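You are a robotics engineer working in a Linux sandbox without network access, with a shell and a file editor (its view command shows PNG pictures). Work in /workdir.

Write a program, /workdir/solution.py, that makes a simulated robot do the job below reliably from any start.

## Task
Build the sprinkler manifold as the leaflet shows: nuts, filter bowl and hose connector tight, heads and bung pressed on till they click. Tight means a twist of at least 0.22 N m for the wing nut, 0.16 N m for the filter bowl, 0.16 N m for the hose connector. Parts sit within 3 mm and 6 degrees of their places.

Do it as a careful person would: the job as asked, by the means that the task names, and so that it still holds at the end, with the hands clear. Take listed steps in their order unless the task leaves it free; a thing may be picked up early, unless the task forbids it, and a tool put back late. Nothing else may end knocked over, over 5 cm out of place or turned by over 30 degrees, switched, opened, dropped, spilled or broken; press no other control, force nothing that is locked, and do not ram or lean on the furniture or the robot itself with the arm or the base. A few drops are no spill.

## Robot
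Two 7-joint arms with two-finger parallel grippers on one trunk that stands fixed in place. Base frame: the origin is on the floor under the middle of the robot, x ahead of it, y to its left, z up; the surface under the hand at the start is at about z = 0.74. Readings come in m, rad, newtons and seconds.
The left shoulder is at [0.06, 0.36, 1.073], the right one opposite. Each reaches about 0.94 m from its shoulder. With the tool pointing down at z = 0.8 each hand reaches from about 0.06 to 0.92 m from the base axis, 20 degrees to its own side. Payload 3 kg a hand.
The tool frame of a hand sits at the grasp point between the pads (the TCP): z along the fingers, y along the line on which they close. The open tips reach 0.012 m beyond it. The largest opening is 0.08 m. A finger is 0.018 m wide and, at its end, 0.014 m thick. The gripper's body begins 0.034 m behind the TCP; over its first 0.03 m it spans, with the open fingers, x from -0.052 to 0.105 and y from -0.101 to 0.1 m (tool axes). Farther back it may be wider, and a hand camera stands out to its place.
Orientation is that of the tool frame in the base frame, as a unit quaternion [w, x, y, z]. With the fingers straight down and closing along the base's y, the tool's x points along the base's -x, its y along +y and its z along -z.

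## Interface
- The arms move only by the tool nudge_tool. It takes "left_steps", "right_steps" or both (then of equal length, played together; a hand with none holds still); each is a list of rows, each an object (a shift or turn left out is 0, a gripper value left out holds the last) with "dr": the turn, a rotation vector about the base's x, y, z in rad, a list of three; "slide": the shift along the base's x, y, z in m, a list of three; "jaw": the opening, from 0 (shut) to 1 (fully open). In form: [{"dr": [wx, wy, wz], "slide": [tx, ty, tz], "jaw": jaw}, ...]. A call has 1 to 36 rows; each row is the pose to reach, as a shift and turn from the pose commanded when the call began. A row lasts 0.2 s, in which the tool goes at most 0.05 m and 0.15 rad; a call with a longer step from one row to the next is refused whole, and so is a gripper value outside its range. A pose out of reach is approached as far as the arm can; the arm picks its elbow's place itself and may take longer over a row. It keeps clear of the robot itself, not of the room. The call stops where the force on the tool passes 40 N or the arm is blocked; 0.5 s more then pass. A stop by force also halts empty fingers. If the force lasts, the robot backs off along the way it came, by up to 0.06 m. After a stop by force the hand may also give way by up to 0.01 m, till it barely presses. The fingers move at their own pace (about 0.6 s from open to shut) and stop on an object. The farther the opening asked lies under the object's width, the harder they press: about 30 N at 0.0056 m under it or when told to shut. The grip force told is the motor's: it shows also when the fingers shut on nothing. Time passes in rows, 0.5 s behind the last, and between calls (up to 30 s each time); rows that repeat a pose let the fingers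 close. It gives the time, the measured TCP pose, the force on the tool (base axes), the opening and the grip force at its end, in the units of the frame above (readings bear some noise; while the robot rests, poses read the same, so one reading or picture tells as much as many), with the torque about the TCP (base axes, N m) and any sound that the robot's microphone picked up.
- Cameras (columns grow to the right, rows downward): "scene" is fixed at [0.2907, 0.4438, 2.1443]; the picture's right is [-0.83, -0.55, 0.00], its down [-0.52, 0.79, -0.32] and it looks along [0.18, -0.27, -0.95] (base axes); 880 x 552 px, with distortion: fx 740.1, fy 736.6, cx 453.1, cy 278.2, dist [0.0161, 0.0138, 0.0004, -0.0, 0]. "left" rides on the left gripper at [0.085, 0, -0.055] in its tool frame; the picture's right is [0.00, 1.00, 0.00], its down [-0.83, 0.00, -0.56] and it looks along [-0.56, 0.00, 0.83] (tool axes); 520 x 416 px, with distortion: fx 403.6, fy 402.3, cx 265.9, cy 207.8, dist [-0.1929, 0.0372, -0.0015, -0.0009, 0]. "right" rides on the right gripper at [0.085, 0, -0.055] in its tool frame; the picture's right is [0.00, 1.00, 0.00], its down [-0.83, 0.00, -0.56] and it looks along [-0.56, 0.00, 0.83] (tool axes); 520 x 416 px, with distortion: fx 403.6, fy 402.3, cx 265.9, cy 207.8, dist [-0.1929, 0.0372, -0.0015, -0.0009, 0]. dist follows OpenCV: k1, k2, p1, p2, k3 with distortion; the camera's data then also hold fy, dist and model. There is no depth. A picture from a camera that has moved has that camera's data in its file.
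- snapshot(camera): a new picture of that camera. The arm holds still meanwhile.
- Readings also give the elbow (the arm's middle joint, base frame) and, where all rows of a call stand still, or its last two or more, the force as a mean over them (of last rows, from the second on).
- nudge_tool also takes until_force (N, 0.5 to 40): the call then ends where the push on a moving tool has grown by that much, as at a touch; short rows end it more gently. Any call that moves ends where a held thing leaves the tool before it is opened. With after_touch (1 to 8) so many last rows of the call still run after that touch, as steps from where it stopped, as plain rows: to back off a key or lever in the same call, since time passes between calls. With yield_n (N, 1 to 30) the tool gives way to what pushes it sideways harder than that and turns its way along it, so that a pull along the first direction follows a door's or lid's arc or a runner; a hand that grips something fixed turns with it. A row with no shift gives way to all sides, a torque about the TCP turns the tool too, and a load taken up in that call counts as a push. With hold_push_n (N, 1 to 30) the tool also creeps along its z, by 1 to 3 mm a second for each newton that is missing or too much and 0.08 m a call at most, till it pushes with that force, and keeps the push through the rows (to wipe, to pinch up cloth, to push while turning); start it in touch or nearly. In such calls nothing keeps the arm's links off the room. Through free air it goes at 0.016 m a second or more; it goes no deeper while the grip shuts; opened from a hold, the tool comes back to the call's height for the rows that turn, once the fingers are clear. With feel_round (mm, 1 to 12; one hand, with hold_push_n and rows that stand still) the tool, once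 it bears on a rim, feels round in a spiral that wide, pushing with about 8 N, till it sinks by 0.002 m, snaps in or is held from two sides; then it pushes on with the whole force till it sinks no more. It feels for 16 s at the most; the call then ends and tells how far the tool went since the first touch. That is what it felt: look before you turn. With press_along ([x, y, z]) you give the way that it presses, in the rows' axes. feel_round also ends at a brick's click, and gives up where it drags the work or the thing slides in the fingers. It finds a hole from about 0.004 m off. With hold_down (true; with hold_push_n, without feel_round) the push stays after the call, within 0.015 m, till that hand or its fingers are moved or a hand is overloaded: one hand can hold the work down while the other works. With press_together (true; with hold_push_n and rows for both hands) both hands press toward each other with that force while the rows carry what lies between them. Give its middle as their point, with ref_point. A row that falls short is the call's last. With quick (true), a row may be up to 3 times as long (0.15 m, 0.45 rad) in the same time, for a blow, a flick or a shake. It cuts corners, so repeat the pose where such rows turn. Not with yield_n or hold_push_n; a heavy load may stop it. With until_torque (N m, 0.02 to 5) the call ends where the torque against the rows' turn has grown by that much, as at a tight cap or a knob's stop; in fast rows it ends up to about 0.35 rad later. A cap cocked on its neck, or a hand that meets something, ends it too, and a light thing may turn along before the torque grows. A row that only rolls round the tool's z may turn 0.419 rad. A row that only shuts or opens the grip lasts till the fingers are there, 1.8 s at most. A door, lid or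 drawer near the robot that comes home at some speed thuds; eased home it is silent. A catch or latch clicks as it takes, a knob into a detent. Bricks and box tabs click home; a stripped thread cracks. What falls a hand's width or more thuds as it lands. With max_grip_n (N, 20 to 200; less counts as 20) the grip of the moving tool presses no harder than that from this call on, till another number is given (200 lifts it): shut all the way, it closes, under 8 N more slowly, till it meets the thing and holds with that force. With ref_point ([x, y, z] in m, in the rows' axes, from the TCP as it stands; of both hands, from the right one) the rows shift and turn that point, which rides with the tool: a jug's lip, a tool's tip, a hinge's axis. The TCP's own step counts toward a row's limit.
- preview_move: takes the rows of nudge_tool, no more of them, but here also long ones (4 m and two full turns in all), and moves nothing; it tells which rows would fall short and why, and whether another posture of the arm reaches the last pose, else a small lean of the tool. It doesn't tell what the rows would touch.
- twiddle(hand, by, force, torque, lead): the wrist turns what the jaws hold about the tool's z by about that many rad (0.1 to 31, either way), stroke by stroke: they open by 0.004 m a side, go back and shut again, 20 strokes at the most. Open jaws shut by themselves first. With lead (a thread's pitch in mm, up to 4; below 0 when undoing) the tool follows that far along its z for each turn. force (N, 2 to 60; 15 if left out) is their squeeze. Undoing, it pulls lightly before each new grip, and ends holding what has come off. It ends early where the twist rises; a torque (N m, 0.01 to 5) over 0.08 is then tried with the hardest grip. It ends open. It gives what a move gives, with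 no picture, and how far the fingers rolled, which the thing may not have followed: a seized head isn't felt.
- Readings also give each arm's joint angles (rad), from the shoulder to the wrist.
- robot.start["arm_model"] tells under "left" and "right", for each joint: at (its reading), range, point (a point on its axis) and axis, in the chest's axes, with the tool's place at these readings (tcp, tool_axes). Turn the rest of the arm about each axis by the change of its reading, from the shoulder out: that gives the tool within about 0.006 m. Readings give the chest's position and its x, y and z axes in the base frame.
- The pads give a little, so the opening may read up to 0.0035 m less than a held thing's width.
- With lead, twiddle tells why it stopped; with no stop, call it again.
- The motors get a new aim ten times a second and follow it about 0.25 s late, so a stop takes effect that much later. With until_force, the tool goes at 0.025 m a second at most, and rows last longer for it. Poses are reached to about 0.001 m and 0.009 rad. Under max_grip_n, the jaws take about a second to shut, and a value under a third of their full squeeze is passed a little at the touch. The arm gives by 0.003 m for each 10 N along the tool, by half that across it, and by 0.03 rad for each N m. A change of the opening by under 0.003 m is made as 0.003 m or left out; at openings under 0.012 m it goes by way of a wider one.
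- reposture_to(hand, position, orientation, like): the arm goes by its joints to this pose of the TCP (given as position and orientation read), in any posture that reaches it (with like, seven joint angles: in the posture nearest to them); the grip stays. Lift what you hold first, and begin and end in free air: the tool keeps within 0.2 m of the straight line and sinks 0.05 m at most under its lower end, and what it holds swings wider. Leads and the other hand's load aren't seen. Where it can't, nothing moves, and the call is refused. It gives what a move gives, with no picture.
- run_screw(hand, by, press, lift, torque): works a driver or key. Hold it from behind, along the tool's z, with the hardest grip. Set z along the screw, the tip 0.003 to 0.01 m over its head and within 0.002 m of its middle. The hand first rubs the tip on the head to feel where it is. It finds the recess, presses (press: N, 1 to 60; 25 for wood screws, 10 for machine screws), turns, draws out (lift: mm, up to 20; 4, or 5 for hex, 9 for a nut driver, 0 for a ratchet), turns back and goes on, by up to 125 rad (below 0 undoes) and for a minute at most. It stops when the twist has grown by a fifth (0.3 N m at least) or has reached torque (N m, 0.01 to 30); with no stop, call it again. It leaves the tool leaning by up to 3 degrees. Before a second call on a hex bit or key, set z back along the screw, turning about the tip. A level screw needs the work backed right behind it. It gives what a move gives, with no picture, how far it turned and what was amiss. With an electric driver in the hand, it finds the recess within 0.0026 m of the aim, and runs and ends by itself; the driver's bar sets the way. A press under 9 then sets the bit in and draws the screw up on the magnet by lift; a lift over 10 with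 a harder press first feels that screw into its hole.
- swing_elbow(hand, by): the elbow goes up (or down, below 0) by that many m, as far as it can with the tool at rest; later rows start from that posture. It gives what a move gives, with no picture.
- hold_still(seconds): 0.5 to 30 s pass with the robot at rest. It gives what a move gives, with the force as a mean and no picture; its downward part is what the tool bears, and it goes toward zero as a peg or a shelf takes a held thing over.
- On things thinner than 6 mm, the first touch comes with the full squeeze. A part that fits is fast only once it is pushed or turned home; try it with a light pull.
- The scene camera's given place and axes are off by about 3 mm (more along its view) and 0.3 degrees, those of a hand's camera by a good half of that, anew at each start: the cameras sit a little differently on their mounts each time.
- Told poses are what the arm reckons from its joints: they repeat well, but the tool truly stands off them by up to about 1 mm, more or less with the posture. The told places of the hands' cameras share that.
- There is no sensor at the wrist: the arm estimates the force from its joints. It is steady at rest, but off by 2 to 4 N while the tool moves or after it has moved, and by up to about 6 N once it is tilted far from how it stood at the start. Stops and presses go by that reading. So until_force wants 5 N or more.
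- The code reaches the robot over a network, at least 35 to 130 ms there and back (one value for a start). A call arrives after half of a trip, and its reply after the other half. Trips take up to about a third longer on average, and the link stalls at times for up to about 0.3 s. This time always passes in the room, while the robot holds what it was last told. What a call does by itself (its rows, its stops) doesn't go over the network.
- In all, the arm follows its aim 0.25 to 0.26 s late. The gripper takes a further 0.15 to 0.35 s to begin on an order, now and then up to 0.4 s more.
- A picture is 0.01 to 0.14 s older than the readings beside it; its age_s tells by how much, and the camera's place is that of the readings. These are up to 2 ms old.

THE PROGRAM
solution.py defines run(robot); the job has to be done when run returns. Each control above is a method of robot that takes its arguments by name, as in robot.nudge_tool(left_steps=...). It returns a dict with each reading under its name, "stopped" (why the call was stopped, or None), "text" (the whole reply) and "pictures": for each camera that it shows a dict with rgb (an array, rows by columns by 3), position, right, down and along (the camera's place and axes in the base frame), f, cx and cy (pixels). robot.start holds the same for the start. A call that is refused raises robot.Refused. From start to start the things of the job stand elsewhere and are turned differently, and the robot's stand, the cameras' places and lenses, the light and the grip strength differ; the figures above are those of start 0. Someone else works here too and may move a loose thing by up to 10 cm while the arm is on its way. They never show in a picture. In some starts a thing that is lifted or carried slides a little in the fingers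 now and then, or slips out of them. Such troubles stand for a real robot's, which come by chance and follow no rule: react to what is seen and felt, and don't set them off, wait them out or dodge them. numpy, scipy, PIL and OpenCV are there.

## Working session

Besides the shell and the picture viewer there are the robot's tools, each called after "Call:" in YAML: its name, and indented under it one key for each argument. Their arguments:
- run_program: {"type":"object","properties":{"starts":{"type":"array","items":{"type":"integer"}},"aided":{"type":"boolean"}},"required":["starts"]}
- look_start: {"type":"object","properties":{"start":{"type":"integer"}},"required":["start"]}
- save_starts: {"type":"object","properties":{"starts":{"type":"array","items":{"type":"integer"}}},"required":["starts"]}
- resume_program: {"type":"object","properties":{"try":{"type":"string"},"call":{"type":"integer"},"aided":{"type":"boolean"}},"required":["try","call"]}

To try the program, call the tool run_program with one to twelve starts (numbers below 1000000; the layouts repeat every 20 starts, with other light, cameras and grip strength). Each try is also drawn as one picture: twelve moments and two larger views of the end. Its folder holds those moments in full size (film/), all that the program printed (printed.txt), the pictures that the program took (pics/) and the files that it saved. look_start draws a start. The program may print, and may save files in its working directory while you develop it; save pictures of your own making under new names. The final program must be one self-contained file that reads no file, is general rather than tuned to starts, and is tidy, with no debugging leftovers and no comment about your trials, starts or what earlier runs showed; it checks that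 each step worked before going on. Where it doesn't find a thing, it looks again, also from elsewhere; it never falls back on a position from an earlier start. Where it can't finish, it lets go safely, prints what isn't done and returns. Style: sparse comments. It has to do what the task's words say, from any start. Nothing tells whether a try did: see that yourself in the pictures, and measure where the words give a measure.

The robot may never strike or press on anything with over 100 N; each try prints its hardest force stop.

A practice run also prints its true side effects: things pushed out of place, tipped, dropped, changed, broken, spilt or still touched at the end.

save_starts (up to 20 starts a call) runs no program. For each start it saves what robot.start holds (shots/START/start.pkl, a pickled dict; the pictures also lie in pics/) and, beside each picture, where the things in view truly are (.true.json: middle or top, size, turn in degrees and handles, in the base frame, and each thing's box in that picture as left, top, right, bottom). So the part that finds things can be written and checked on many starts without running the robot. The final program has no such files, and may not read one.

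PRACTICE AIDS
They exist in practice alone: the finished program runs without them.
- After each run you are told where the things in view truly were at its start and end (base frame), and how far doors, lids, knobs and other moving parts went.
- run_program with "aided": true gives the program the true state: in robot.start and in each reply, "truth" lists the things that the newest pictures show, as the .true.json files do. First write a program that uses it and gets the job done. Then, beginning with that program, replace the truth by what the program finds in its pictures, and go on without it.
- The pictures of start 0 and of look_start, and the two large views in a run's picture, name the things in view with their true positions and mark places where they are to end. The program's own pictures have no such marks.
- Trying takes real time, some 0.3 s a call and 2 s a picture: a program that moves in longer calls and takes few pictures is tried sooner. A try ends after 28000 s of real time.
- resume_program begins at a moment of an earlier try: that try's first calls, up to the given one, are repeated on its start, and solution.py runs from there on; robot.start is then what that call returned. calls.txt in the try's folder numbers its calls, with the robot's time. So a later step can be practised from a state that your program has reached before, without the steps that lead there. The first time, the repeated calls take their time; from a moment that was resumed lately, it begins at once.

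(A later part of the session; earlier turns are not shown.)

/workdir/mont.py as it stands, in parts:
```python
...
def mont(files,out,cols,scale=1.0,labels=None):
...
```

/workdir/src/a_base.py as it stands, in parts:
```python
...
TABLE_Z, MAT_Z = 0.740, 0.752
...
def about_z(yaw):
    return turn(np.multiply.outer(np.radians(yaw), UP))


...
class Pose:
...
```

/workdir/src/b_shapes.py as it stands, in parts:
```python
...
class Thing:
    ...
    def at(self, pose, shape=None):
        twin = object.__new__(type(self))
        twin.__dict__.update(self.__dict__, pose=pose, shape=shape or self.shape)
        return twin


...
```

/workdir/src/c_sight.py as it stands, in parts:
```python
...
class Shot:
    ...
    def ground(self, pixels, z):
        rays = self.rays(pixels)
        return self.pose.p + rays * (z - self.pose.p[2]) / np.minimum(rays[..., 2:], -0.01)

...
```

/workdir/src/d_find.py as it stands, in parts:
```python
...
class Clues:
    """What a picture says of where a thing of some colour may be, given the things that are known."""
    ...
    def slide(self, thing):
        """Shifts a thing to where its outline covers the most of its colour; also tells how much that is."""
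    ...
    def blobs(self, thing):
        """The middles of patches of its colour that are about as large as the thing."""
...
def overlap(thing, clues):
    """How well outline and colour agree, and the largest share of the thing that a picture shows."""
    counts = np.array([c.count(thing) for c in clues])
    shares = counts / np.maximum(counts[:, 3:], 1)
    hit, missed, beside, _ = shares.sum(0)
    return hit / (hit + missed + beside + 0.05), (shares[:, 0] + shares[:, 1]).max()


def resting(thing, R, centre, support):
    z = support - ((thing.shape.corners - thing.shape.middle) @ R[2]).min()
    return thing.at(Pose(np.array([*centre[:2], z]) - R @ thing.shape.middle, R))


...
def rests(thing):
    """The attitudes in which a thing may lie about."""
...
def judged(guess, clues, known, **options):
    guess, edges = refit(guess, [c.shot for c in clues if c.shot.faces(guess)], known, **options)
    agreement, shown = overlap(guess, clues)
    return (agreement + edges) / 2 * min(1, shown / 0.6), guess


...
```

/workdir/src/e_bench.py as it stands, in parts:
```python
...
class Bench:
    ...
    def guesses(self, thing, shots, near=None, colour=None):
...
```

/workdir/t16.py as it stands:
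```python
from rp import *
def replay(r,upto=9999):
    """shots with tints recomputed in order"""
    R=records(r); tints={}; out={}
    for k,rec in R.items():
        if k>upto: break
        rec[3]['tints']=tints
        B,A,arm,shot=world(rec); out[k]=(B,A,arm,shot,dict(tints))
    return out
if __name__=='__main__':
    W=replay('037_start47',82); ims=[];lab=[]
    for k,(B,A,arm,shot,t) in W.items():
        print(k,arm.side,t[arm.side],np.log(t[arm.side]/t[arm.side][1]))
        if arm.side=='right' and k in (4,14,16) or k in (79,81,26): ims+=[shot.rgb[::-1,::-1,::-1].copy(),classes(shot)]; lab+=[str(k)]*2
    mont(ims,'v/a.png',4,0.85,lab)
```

View /workdir/v/a.png

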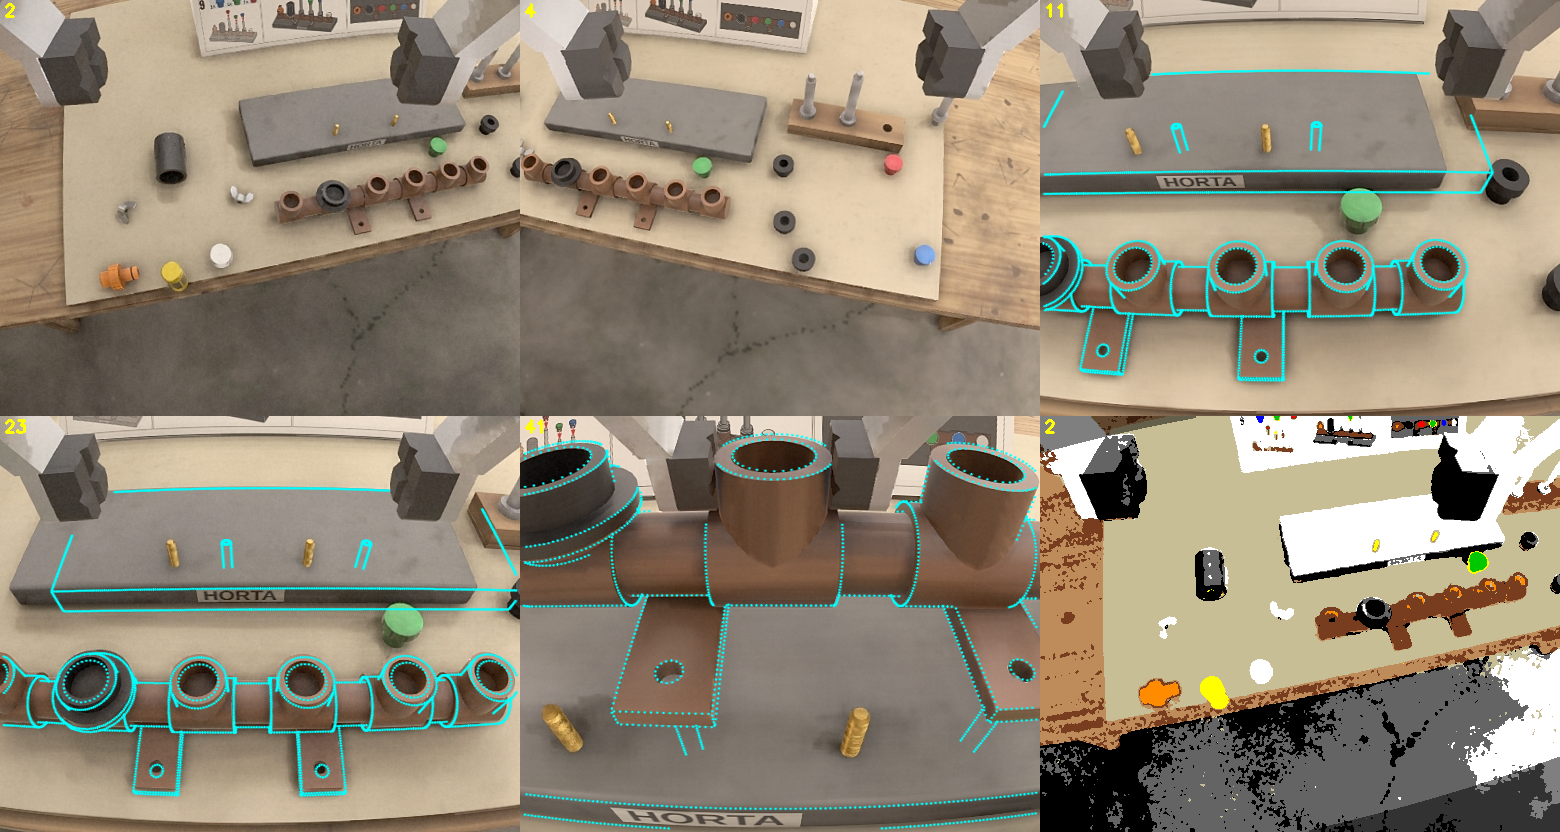

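```bash
cd /workdir && grep -h calib runs/03[78]*/log.txt | awk '{printf "%s ",$NF}'; echo; cat > t19.py <<'E'
from t16 import *
W=replay('038_start71',4); B=W[4][0]; shots=[W[k][3] for k in (2,4)]
for s,g in B.guesses(B.slab,shots): print(s,g.pose.p,g.pose.yaw)
cl=[Clues(s,'pale',[]) for s in shots]
for c in cl:
    for _,px,pl in c.blobs(B.slab):
        print(px,pl)
        for R in rests(B.slab)[5:10]:
            v,g=c.slide(resting(B.slab,R,c.shot.ground(px,0.775),MAT_Z)); print('  ',v,g.pose.p,g.pose.yaw,overlap(g,cl))
t=B.slab.at(Pose([0.79,0.008,MAT_Z],about_z(-90))); print(judged(t,cl,[])[0],overlap(t,cl))
mont([np.dstack([c.mine,c.other,c.other])[::-1,::-1].astype(np.uint8)*255 for c in cl],'v/a.png',2,1,['']*2)
E
./py t19.py
```

```text
0.67 0.68 0.73 0.7 0.67 0.72 0.74 0.71 0.69 0.69 0.72 0.7 0.71 0.69 0.66 0.69 0.68 0.63 0.72 0.7 0.71 0.71 0.73 0.71 0.69 0.66 0.69 0.66 0.42 0.49 0.72 0.69 0.66 0.67 0.73 0.72 0.72 0.68 0.68 0.67 
0.6082790925326054 [ 0.79711932 -0.01816038  0.752     ] -89.93965903169884
0.5776056938084606 [1.03301962 0.0557626  0.752     ] -89.78401423511009
0.5633689143668204 [0.79731646 0.06534868 0.752     ] -90.10771313498256
0.4905861070775386 [ 0.79682841 -0.08251526  0.752     ] -89.87041699608976
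0.43695833370402926 [ 0.49287673 -0.38364061  0.752     ] -76.36916436790843
0.36871377291355795 [0.47408401 0.07117815 0.752     ] -90.68874077729076
[190.70423572  80.16921506] [0.49404839 0.14566943 0.767     ]
   20110.0 [0.48332897 0.07079011 0.752     ] -98.0 (np.float64(0.5715523852176491), np.float64(0.9786987152921673))
   21111.0 [0.47938556 0.07466764 0.752     ] -94.0 (np.float64(0.5882030576170877), np.float64(0.9897225077081192))
   22187.0 [0.47833299 0.08018848 0.752     ] -89.99999999999999 (np.float64(0.5964808073134078), np.float64(0.9999186628167066))
   22582.0 [0.47702297 0.07021462 0.752     ] -86.0 (np.float64(0.5936405370801114), np.float64(0.9769907141096228))
   22340.0 [0.48332897 0.07079011 0.752     ] -82.0 (np.float64(0.5672244615445017), np.float64(0.972642871879513))
[345.85774059 263.33193863] [0.78513693 0.29249727 0.767     ]
   -2532.0 [0.81106148 0.20859675 0.752     ] -98.0 (np.float64(0.3734490275772014), np.float64(0.961993769470405))
   -1337.0 [0.80157119 0.19853876 0.752     ] -94.0 (np.float64(0.39487452959108255), np.float64(0.9477465307626183))
   -189.0 [0.79568079 0.18791547 0.752     ] -89.99999999999999 (np.float64(0.42379092896099185), np.float64(0.9356689453125))
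   547.0 [0.79186696 0.17840329 0.752     ] -86.0 (np.float64(0.44300144979075357), np.float64(0.9312800535638202))
   985.0 [0.79152256 0.16816982 0.752     ] -82.0 (np.float64(0.4531852877179641), np.float64(0.9310111807347341))
[189.54338743 296.1406083 ] [0.79518423 0.05580392 0.767     ]
   7710.0 [0.800326   0.01233575 0.752     ] -98.0 (np.float64(0.7755768209830322), np.float64(0.8321463482753806))
   8343.0 [0.800326   0.01233575 0.752     ] -94.0 (np.float64(0.8346233534135308), np.float64(0.8218306412139011))
   8727.0 [0.79795636 0.0099086  0.752     ] -89.99999999999999 (np.float64(0.8320524777424637), np.float64(0.8128258230379204))
   8761.0 [0.80531236 0.00730507 0.752     ] -86.0 (np.float64(0.8085162123909534), np.float64(0.8179330212459488))
   7980.0 [0.80689825 0.00509729 0.752     ] -82.0 (np.float64(0.7405510195446278), np.float64(0.8247534019727842))
[231.54355891 392.60509147] [1.01707217 0.06374071 0.767     ]
   5553.0 [1.03834036 0.04758478 0.752     ] -98.0 (np.float64(0.6452846947412695), np.float64(0.8368717504332756))
   6021.0 [1.03589092 0.05011229 0.752     ] -94.0 (np.float64(0.691236046229472), np.float64(0.8558801336638999))
   6291.0 [1.03865352 0.04936435 0.752     ] -89.99999999999999 (np.float64(0.6887789432684776), np.float64(0.847479674796748))
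   6001.0 [1.035578   0.04833688 0.752     ] -86.0 (np.float64(0.6825566448236616), np.float64(0.8230652831820147))
   5463.0 [1.04111694 0.04682859 0.752     ] -82.0 (np.float64(0.625289241492865), np.float64(0.7856752323674139))
[263.49854684  68.12410357] [ 0.50029953 -0.24283408  0.767     ]
   23388.0 [ 0.49447861 -0.25685714  0.752     ] -98.0 (np.float64(0.5277527666992099), np.float64(0.9405682859761686))
   24205.0 [ 0.49875017 -0.26066544  0.752     ] -94.0 (np.float64(0.5379973056881471), np.float64(0.9734584943861586))
   24570.0 [ 0.49582352 -0.25775116  0.752     ] -89.99999999999999 (np.float64(0.5500078701089363), np.float64(0.986763732627399))
   24925.0 [ 0.49161952 -0.25976721  0.752     ] -86.0 (np.float64(0.5495891582779682), np.float64(0.9951085964592079))
   24722.0 [ 0.48702007 -0.26533942  0.752     ] -82.0 (np.float64(0.5292201128986955), np.float64(0.9857033999782285))
[360.55309098 298.00297802] [ 0.79172629 -0.03176391  0.767     ]
   7278.0 [0.80298497 0.02315687 0.752     ] -98.0 (np.float64(0.76633330621175), np.float64(0.843849895760945))
   7965.0 [0.80139385 0.02085327 0.752     ] -94.0 (np.float64(0.8254333460284621), np.float64(0.8324301792413505))
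   7894.0 [0.79558538 0.02028823 0.752     ] -89.99999999999999 (np.float64(0.8162336508046293), np.float64(0.806129476584022))
   7585.0 [0.80166253 0.01927336 0.752     ] -86.0 (np.float64(0.8152914325676445), np.float64(0.8012301013024602))
   7008.0 [0.796664  0.0140068 0.752    ] -82.0 (np.float64(0.7545083949697823), np.float64(0.8265953654188949))
[186.2513465  316.10233393] [ 0.88102816 -0.28462509  0.767     ]
   -3015.0 [ 0.79782495 -0.18351084  0.752     ] -98.0 (np.float64(0.31367317524738164), np.float64(0.9825495958853785))
   -3026.0 [ 0.79964884 -0.19196983  0.752     ] -94.0 (np.float64(0.3175724020495162), np.float64(0.9822072760623664))
   -3115.0 [ 0.80498037 -0.19975592  0.752     ] -89.99999999999999 (np.float64(0.30914806310881127), np.float64(0.9822266107134041))
   -3721.0 [ 0.81244389 -0.20868466  0.752     ] -86.0 (np.float64(0.29676813380628114), np.float64(0.9834839513867248))
   -4229.0 [ 0.81968645 -0.21627216  0.752     ] -82.0 (np.float64(0.28456143062851846), np.float64(0.9839939504694688))
[230.28131868 317.01318681] [ 0.8671793 -0.2176778  0.767    ]
   1363.0 [ 0.80063299 -0.1185046   0.752     ] -98.0 (np.float64(0.44949185789438645), np.float64(0.9875048306067242))
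   1571.0 [ 0.80238953 -0.12714318  0.752     ] -94.0 (np.float64(0.4686346789551468), np.float64(0.9897150887951961))
   1467.0 [ 0.80593394 -0.13532523  0.752     ] -89.99999999999999 (np.float64(0.46984385645963406), np.float64(0.9899356646920185))
   1037.0 [ 0.8080141  -0.14538027  0.752     ] -86.0 (np.float64(0.4573735955448856), np.float64(0.9866276107997962))
   412.0 [ 0.81549032 -0.15418532  0.752     ] -82.0 (np.float64(0.4407953218595849), np.float64(0.982227640189914))
[320.42887777 393.03341673] [ 1.00899258 -0.0322534   0.767     ]
   2383.0 [ 1.03887953 -0.01479041  0.752     ] -98.0 (np.float64(0.5978498462780287), np.float64(0.7825700311249444))
   2931.0 [ 1.03638758 -0.01744622  0.752     ] -94.0 (np.float64(0.6397237305741971), np.float64(0.8157196550961752))
   3247.0 [ 1.03361511 -0.01828749  0.752     ] -89.99999999999999 (np.float64(0.6725794521398113), np.float64(0.8483718890472536))
   3068.0 [ 1.03361511 -0.01828749  0.752     ] -86.0 (np.float64(0.6555414775265623), np.float64(0.8334978611385324))
   2698.0 [ 1.0333201  -0.01648644  0.752     ] -82.0 (np.float64(0.6139787729286726), np.float64(0.8191570881226053))
0.7398875121944772 (np.float64(0.7486367355924287), np.float64(0.7987187435420541))
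```

View /workdir/v/a.png

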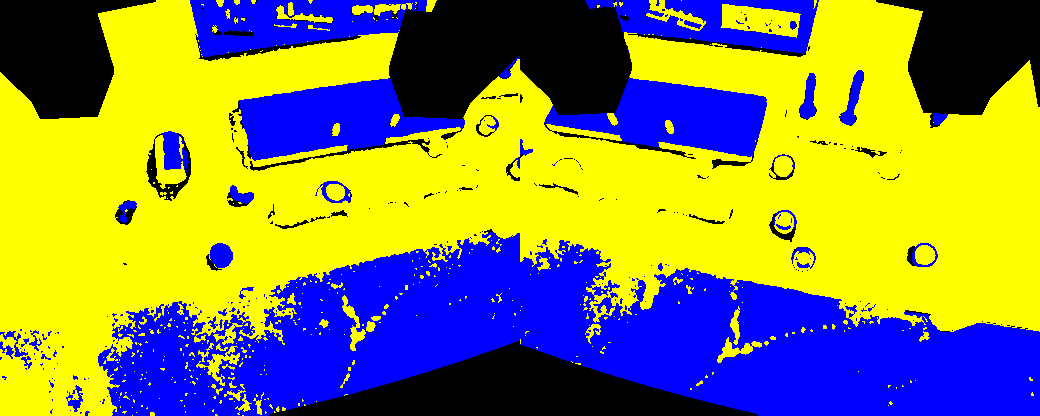

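```bash
cd /workdir && ls && wc -l src/* && cat src/a_base.py src/b_shapes.py
```

```text
build.sh
c1.py
cal.pkl
cfg.json
cp.py
dev.py
e1.py
e2.py
e3.py
e4.py
e5.py
e6.py
ed.py
last.sh
lg.py
lib0.py
mem.sh
mont.py
old
pics
pv.py
py
raw.py
rp.py
runs
shots
show.py
solution.py
src
start0
t1.py
t10.py
t11.py
t12.py
t13.py
t14.py
t15.py
t16.py
t17.py
t18.py
t19.py
t2.py
t3.py
t4.py
t5.py
t6.py
t7.py
t8.py
t9.py
v
vis.py
x0.py
x1.py
x2.py
x3.py
x4.py
x5.py
x6.py
  139 src/a_base.py
  210 src/b_shapes.py
  189 src/c_sight.py
  174 src/d_find.py
  144 src/e_bench.py
   59 src/f_room.py
  133 src/g_arm.py
  289 src/h_plan.py
  533 src/i_job.py
   83 src/z_dev.py
 1953 total
"""Builds the sprinkler manifold in the order of its leaflet."""
from dataclasses import dataclass, replace
from functools import cached_property, partial
from itertools import combinations, islice

import cv2
import numpy as np
from scipy.ndimage import gaussian_filter1d
from scipy.spatial import ConvexHull
from scipy.spatial.transform import Rotation

MM = 0.001
UP = np.array([0.0, 0.0, 1.0])
DOWNWARD = np.diag([-1.0, 1.0, -1.0])
TABLE_Z, MAT_Z = 0.740, 0.752
CAMERA_AT = np.array([0.085, 0.0, -0.055])
CAMERA_ALONG = np.array([-0.56, 0.0, 0.83])
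SEARCH = [(0, 0), (-1, 0), (1, 0), (-2, 0), (2, 0), (-0.5, 0.9), (0.5, -0.9), (1, 0.9), (-1, -0.9), (-3, 0), (3, 0)]
PUSHES = [(13, 0.9), (20, 2.2), (27, 3.4), (34, 4.7)]  # N, and the mm that a part must have sunk by then
WHITE = 256
FORK_GAP, FORK_HEIGHT = 9.5 * MM, 11.5 * MM


class Trouble(Exception):
    """A step did not work out."""


def note(*a):  #DEV
    print(*[np.round(x, 2) if isinstance(x, (np.ndarray, float, tuple)) else x for x in a], file=LOG, flush=True)  #DEV
LOG = None  #DEV
np.set_printoptions(suppress=True, linewidth=250)  #DEV
# ---------------------------------------------------------------- geometry (metres and degrees)

def turn(vector):
    return Rotation.from_rotvec(vector).as_matrix()


def rotvec(matrix):
    return Rotation.from_matrix(matrix).as_rotvec()


def norm(v):
    return np.linalg.norm(v, axis=-1)


def unit(v):
    return v / np.maximum(norm(v), 1e-12)[..., None]


def wrap(degrees, period=360.0):
    return (degrees + period / 2) % period - period / 2


def heading(v):
    return np.degrees(np.arctan2(v[..., 1], v[..., 0]))


def level(yaw):
    yaw = np.radians(yaw)
    return np.stack([np.cos(yaw), np.sin(yaw), 0 * yaw], -1)


def about_z(yaw):
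    return turn(np.multiply.outer(np.radians(yaw), UP))


def attitude(yaw, tilt):
    """Axes whose z is tilted toward the yaw and whose y stays level."""
    return about_z(yaw) @ turn([0, np.radians(tilt), 0])


class Pose:
    def __init__(self, p=(0.0, 0.0, 0.0), R=np.eye(3)):
        self.p, self.R = np.array(p, float), np.array(R, float)

    def __call__(self, points):
        return np.asarray(points, float) @ self.R.T + self.p

    def __mul__(self, other):
        return Pose(self(other.p), self.R @ other.R)

    def inverse(self):
        return Pose(-self.p @ self.R, self.R.T)

    def shifted(self, by):
        return Pose(self.p + by, self.R)

    @property
    def axis(self):
        return self.R[:, 2]

    @property
    def yaw(self):
        return heading(self.R[:, 1]) - 90

    @property
    def tilt(self):
        return np.degrees(np.arccos(np.clip(self.R[2, 2], -1, 1)))


def stance(p, yaw, pitch=0.0):
    """A tool pose as x, y, z, unwrapped yaw and the level vector by which the fingers lean.

    A positive pitch points the fingers along the yaw and lowers the camera.
    """
    yaw, pitch = np.broadcast_arrays(np.array(yaw, float), pitch)
    lean = level(yaw)[..., :2] * pitch[..., None]
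    return np.concatenate([np.broadcast_to(p, yaw.shape + (3,)), yaw[..., None], lean], -1)


def tool_axes(s):
    return turn(np.radians(np.stack([s[..., 5], -s[..., 4], 0 * s[..., 3]], -1))) @ about_z(s[..., 3]) @ DOWNWARD


def tool_pose(s):
    return Pose(s[:3], tool_axes(s))


def moved(s, by):
    return s + np.r_[by, 0, 0, 0]


def reaching(point, pad, yaw, pitch):
    """Stances that bring a point of the tool to a point of the room."""
    s = stance(point, yaw, pitch)
    s[..., :3] -= tool_axes(s) @ pad
    return s


def between(stations, step, angle):
    """Stances from the first station (left out) through the others."""
    path = []
    for a, b in zip(stations, stations[1:]):
        way = b - a
        count = int(np.ceil(max(norm(way[:3]) / step, (abs(way[3]) + norm(way[4:])) / angle, 1e-6)))
        path += [a + way * k / count for k in range(1, count + 1)]


# ---------------------------------------------------------------- shapes (drawn in mm)

def ring(radius, z, x=0.0, y=0.0, count=32):
    a = (np.arange(count) + 0.5) * 2 * np.pi / count
    return np.column_stack([x + radius * np.cos(a), y + radius * np.sin(a), np.full(count, float(z))])


def drum(radius, bottom, top, *more, x=0.0, y=0.0):
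    return np.vstack([ring(r, z, x, y) for r, z in ((radius, bottom), (radius, top), *more)])


def barrel(radius, left, right, height):
    return drum(radius, left, right)[:, [2, 1, 0]] + [0, 0, height]


def brick(xs, ys, zs):
    return np.array([(x, y, z) for x in xs for y in ys for z in zs], float)


def thinned(points, cell):
    return points[np.unique((points / cell).round(), axis=0, return_index=True)[1]]


class Shape:
    """A union of convex pieces; marks are level circles drawn on them, such as bores."""

    def __init__(self, *pieces, marks=(), step=1.5 * MM):
        self.pieces = [np.array(piece, float) * MM for piece in pieces]
        self.marks, self.step = marks, step
        self.hulls = [ConvexHull(piece) for piece in self.pieces]
        self.planes = [np.unique(hull.equations.round(7), axis=0) for hull in self.hulls]
        self.corners = np.vstack(self.pieces)
        self.middle = (self.corners.min(0) + self.corners.max(0)) / 2
        self.radius = norm(self.corners - self.middle).max()
        self.height = self.corners[:, 2].max()

    @cached_property
    def edges(self):
        """Points on the edges, each with its direction and the normals of its two faces."""
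        edges = []
        for hull in self.hulls:
            normals = hull.equations[:, :3]
            for i, (corners, others) in enumerate(zip(hull.simplices, hull.neighbors)):
                for k, j in enumerate(others):
                    if j > i and normals[i] @ normals[j] < 0.9999:
                        a, b = hull.points[np.delete(corners, k)]
                        count, way = int(np.ceil(norm(b - a) / self.step)), unit(b - a)
                        edges += [(a + (b - a) * (n + 0.5) / count, way, normals[i], normals[j]) for n in range(count)]
        for mark, facing in self.marks:
            for a, b in zip(mark * MM, np.roll(mark, 1, 0) * MM):
                edges.append(((a + b) / 2, unit(b - a), facing * UP, facing * UP))
        edges = np.array(edges)
        depth = np.min([(edges[:, 0] @ e[:, :3].T + e[:, 3]).max(1) for e in self.planes], 0)
        return edges[depth > -0.3 * MM]

    @cached_property
    def skin(self):
        points = []
        for hull in self.hulls:
            for a, b, c in hull.points[hull.simplices]:
                count = int(max(norm(b - a), norm(c - a), norm(c - b)) / (3 * self.step)) + 1
                m, n = np.triu_indices(count + 1)
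                points.append(a + (np.outer(m, b - a) + np.outer(count - n, c - a)) / count)
        return np.vstack([thinned(np.vstack(points), 3 * self.step), thinned(self.corners, 2 * MM)])

    def squeezed(self, across, share):
        M = np.eye(3) + (share - 1) * np.outer(across, across)
        return Shape(*(piece @ M / MM for piece in self.pieces), marks=[(mark @ M, side) for mark, side in self.marks])

    def outline(self, eye):
        """Points and directions of the edges that face the eye."""
        view = eye - self.edges[:, 0]
        first, second = ((view * self.edges[:, k]).sum(1) > 0 for k in (2, 3))
        cosine = (self.edges[:, 2] * self.edges[:, 3]).sum(1)
        crease = (cosine < 0.75) | (cosine > 0.99995)
        return self.edges[(first != second) | (crease & first), :2].transpose(1, 0, 2)

    def hides(self, points, eye, margin):
        hidden = np.zeros(len(points), bool)
        way = eye - points
        near = norm(np.cross(self.middle - points, unit(way))) < self.radius + abs(margin)
        if near.any():
            for e in self.planes:
                gap, slope = points[near] @ e[:, :3].T + e[:, 3] - margin, way[near] @ e[:, :3].T
                cross = -gap / np.where(np.abs(slope) < 1e-9, 1e-9, slope)
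                enter = np.where(slope < -1e-9, cross, 0).max(1).clip(0)
                hidden[near] |= enter < np.where(slope < -1e-9, 1, cross).min(1).clip(None, 1)
        return hidden


PORTS = dict(connector=-138, filter=-80, long=-20, short=35, medium=90, bung=140)
RISERS = dict(short=(80, "green"), medium=(100, "blue"), long=(120, "red"))
PORT_TOP, SLAB_TOP, STUD_TOP, LUG_TOP = 46, 25, 47, 6
STUD_X, STUD_Y, LUG_Y = 46, -35.7, -36
WING = [(6, 2.7), (12.2, 4.8), (16.9, 12.6), (15.8, 19), (9.9, 19), (6, 9.5)]

STUD = Shape(drum(2.9, -8, 15.8, (2.1, 16.8)), step=0.5 * MM)
SLAB = Shape(brick((-169.7, 169.7), (-54.7, 54.7), (0, SLAB_TOP - 1.4)),
             *(STUD.corners / MM + (x, STUD_Y, SLAB_TOP + LUG_TOP) for x in (-STUD_X, STUD_X)))
PIPE = Shape(barrel(12.5, -150, 150, 16),
             *(barrel(15.5, x - 17.5, x + 17.5, 16) for x in PORTS.values()),
             *(drum(14.5, 15, PORT_TOP, x=x) for name, x in PORTS.items() if name != "filter"),
             drum(23, 31, 35.6, x=PORTS["filter"]), drum(16.6, 25, PORT_TOP, x=PORTS["filter"]),
             *(brick((x - 12, x + 12), (-48, 0), (0, LUG_TOP)) for x in (-STUD_X, STUD_X)),
             marks=[(ring(12.3 if name == "filter" else 10.3, PORT_TOP, x), 1) for name, x in PORTS.items()]
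             + [(ring(3.6, LUG_TOP, x, LUG_Y, 16), 1) for x in (-STUD_X, STUD_X)])
NUT = Shape(drum(7.3, 0, 9.5), *([(x, s * y, z) for y, z in WING for x in (-1.5, 1.5)] for s in (-1, 1)),
            marks=[(ring(3.5, 0, count=16), -1), (ring(3.5, 9.5, count=16), 1)], step=MM)
SCREEN = Shape(drum(11.8, 0, 53, (10.8, 54)))
BOWL = Shape(drum(21, 0, 60, (17, 64)), marks=[(ring(17.3, 0), -1)])
CONNECTOR = Shape(drum(10, 0, 14), drum(16, 13, 26), drum(8, 25, 44, (6.5, 48)))
BUNG = Shape(drum(10, 0, 14), drum(14.5, 13, 24.5, (13, 26)))
GROMMET = Shape(drum(10, 0, 14), drum(14.5, 13, 23), marks=[(ring(6.2, 23), 1), (ring(6.2, 0), -1)])
HEAD = Shape(drum(8.5, 0, 14), drum(13, 13, 22, (4, 26)), marks=[(ring(4.6, 0), -1)])
BLOCK = Shape(brick((-85, 85), (-25, 25), (0, 24)))

# These three are drawn round the slab's middle.
MAT = Shape(brick((-450, 450), (-202, 386), (-12, 0)))
TABLE = Shape(brick((-750, 750), (-222, 500), (-40, -12)))
LEAFLET = Shape([(x, y, z) for x in (-214, 214) for y, z in ((166, 0), (316, 274), (330, 0))])

FINGER = Shape(brick((-9, 9), (0, 14.5), (-6, 12)),
               np.vstack([brick((-9, 9), (6, 14.5), (6,)), brick((-10.5, 10.5), (11, 25.5), (-22, -34))]))
HAND = Shape(np.vstack([brick((-21, 21), (-102, 102), (-34,)), brick((-32, 32), (-102, 102), (-95,))]),
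             brick((-53, -28), (-18, 18), (-46, -82)),
             brick((-13, 13), (-13, 13), (-13, 13)) @ turn([0, -0.594, 0]).T + [92, 0, -65],
             np.vstack([brick((22, 32), (-6, 6), (-88,)), brick((85, 95), (-6, 6), (-60,)), [(85, 0, -75)]]),
             drum(46, -95, -160), step=2 * MM)


def riser_shape(length):
    return Shape(drum(5.75, 0, 19), drum(12, 18, 26), drum(6.75, 25, length - 9), drum(4.4, length - 10, length))


class Thing:
    def __init__(self, name, shape, pose=None, colour=None):
        self.name, self.shape, self.pose, self.colour = name, shape, pose, colour

    @property
    def centre(self):
        return self.pose(self.shape.middle)

    @property
    def bottom(self):
        return self.pose(self.shape.corners)[:, 2].min()

    def at(self, pose, shape=None):
        twin = object.__new__(type(self))
        twin.__dict__.update(self.__dict__, pose=pose, shape=shape or self.shape)
        return twin


class Part(Thing):
    """A loose part. Lengths are given in mm.

    seat: its foot's place on the pipe; rim: the height of what it goes into or over.
    grip, side_grip: the height on its axis and the width at which it is taken standing and lying.
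    rise: how far the fingers may reach below the grip; lying: its tilt on its side.
    slack: the tilt from which it rights itself; pitch: the most that the hand may lean to mount it.
    push: the force that takes it home.
    """

    def __init__(self, name, shape, colour, seat, rim, grip, rise=9, side_grip=None, lying=90, slack=0,
                 pitch=32, push=0):
        super().__init__(name, shape, None, colour)
        self.seat, self.rim, self.rise = np.array(seat) * MM, rim * MM, rise * MM
        self.grip, self.side_grip = np.array(grip) * MM, np.array(side_grip or grip) * MM
        self.lying, self.slack, self.pitch, self.push = lying, slack, pitch, push
        self.round = shape not in (NUT, PIPE)
        self.handle = Pose([PORTS["long"] * MM, 0, 0], about_z(90)) if shape is PIPE else Pose()
        self.mounted = self.clicked = self.done = False

    @property
    def rolled(self):
        """Whether this is a wing nut that has sunk onto one wing."""
        return self.shape is NUT and abs(self.pose.R[2, 1]) > 0.15

    @property
    def toppled(self):
        return self.rolled or (self.shape is NUT and 100 < self.pose.tilt < 140)


def parts_in_order():
    def port(name, z):
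        return PORTS[name], 0, z

    parts = [Part("pipe", PIPE, "brown", (0, 0, 0), STUD_TOP - SLAB_TOP, (39.5, 29), rise=6.5)]
    parts += [Part(f"{side} wing nut", NUT, "pale", (x, STUD_Y, LUG_TOP), STUD_TOP - SLAB_TOP, (14.5, 33),
                   rise=7.5, slack=35)
              for side, x in (("left", -STUD_X), ("right", STUD_X))]
    parts += [Part("filter screen", SCREEN, "yellow", port("filter", 36), PORT_TOP, (45, 23.5), slack=8),
              Part("filter bowl", BOWL, "black", port("filter", 36), PORT_TOP, (50, 42), side_grip=(45, 42), slack=12),
              Part("bung", BUNG, "pale", port("bung", 32.4), PORT_TOP, (20, 28), rise=5.5, slack=12, push=34),
              Part("hose connector", CONNECTOR, "orange", port("connector", 32), PORT_TOP, (38, 16),
                   side_grip=(19.5, 31), slack=10)]
    parts += [Part(f"{name} riser's grommet", GROMMET, "black", port(name, 33), PORT_TOP, (19, 29), rise=4.5,
                   lying=79, slack=12, push=28) for name in RISERS]
    parts += [Part(f"{name} riser", riser_shape(length), "pale", port(name, 37), 56, (length - 24, 13.5),
                   lying=90 + np.degrees(5.25 / (length - 35)), pitch=56, push=30)
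              for name, (length, _) in RISERS.items()]
    parts += [Part(f"{colour} head", HEAD, colour, port(name, length + 28), length + 37, (17.5, 25),
                   lying=75, slack=10, pitch=48, push=32) for name, (length, colour) in RISERS.items()]
    return parts


def fingers(tool, opening):
    return [Thing("finger", FINGER, tool * Pose([0, side * opening / 2, 0], about_z(90 - 90 * side)))
            for side in (1, -1)]
```

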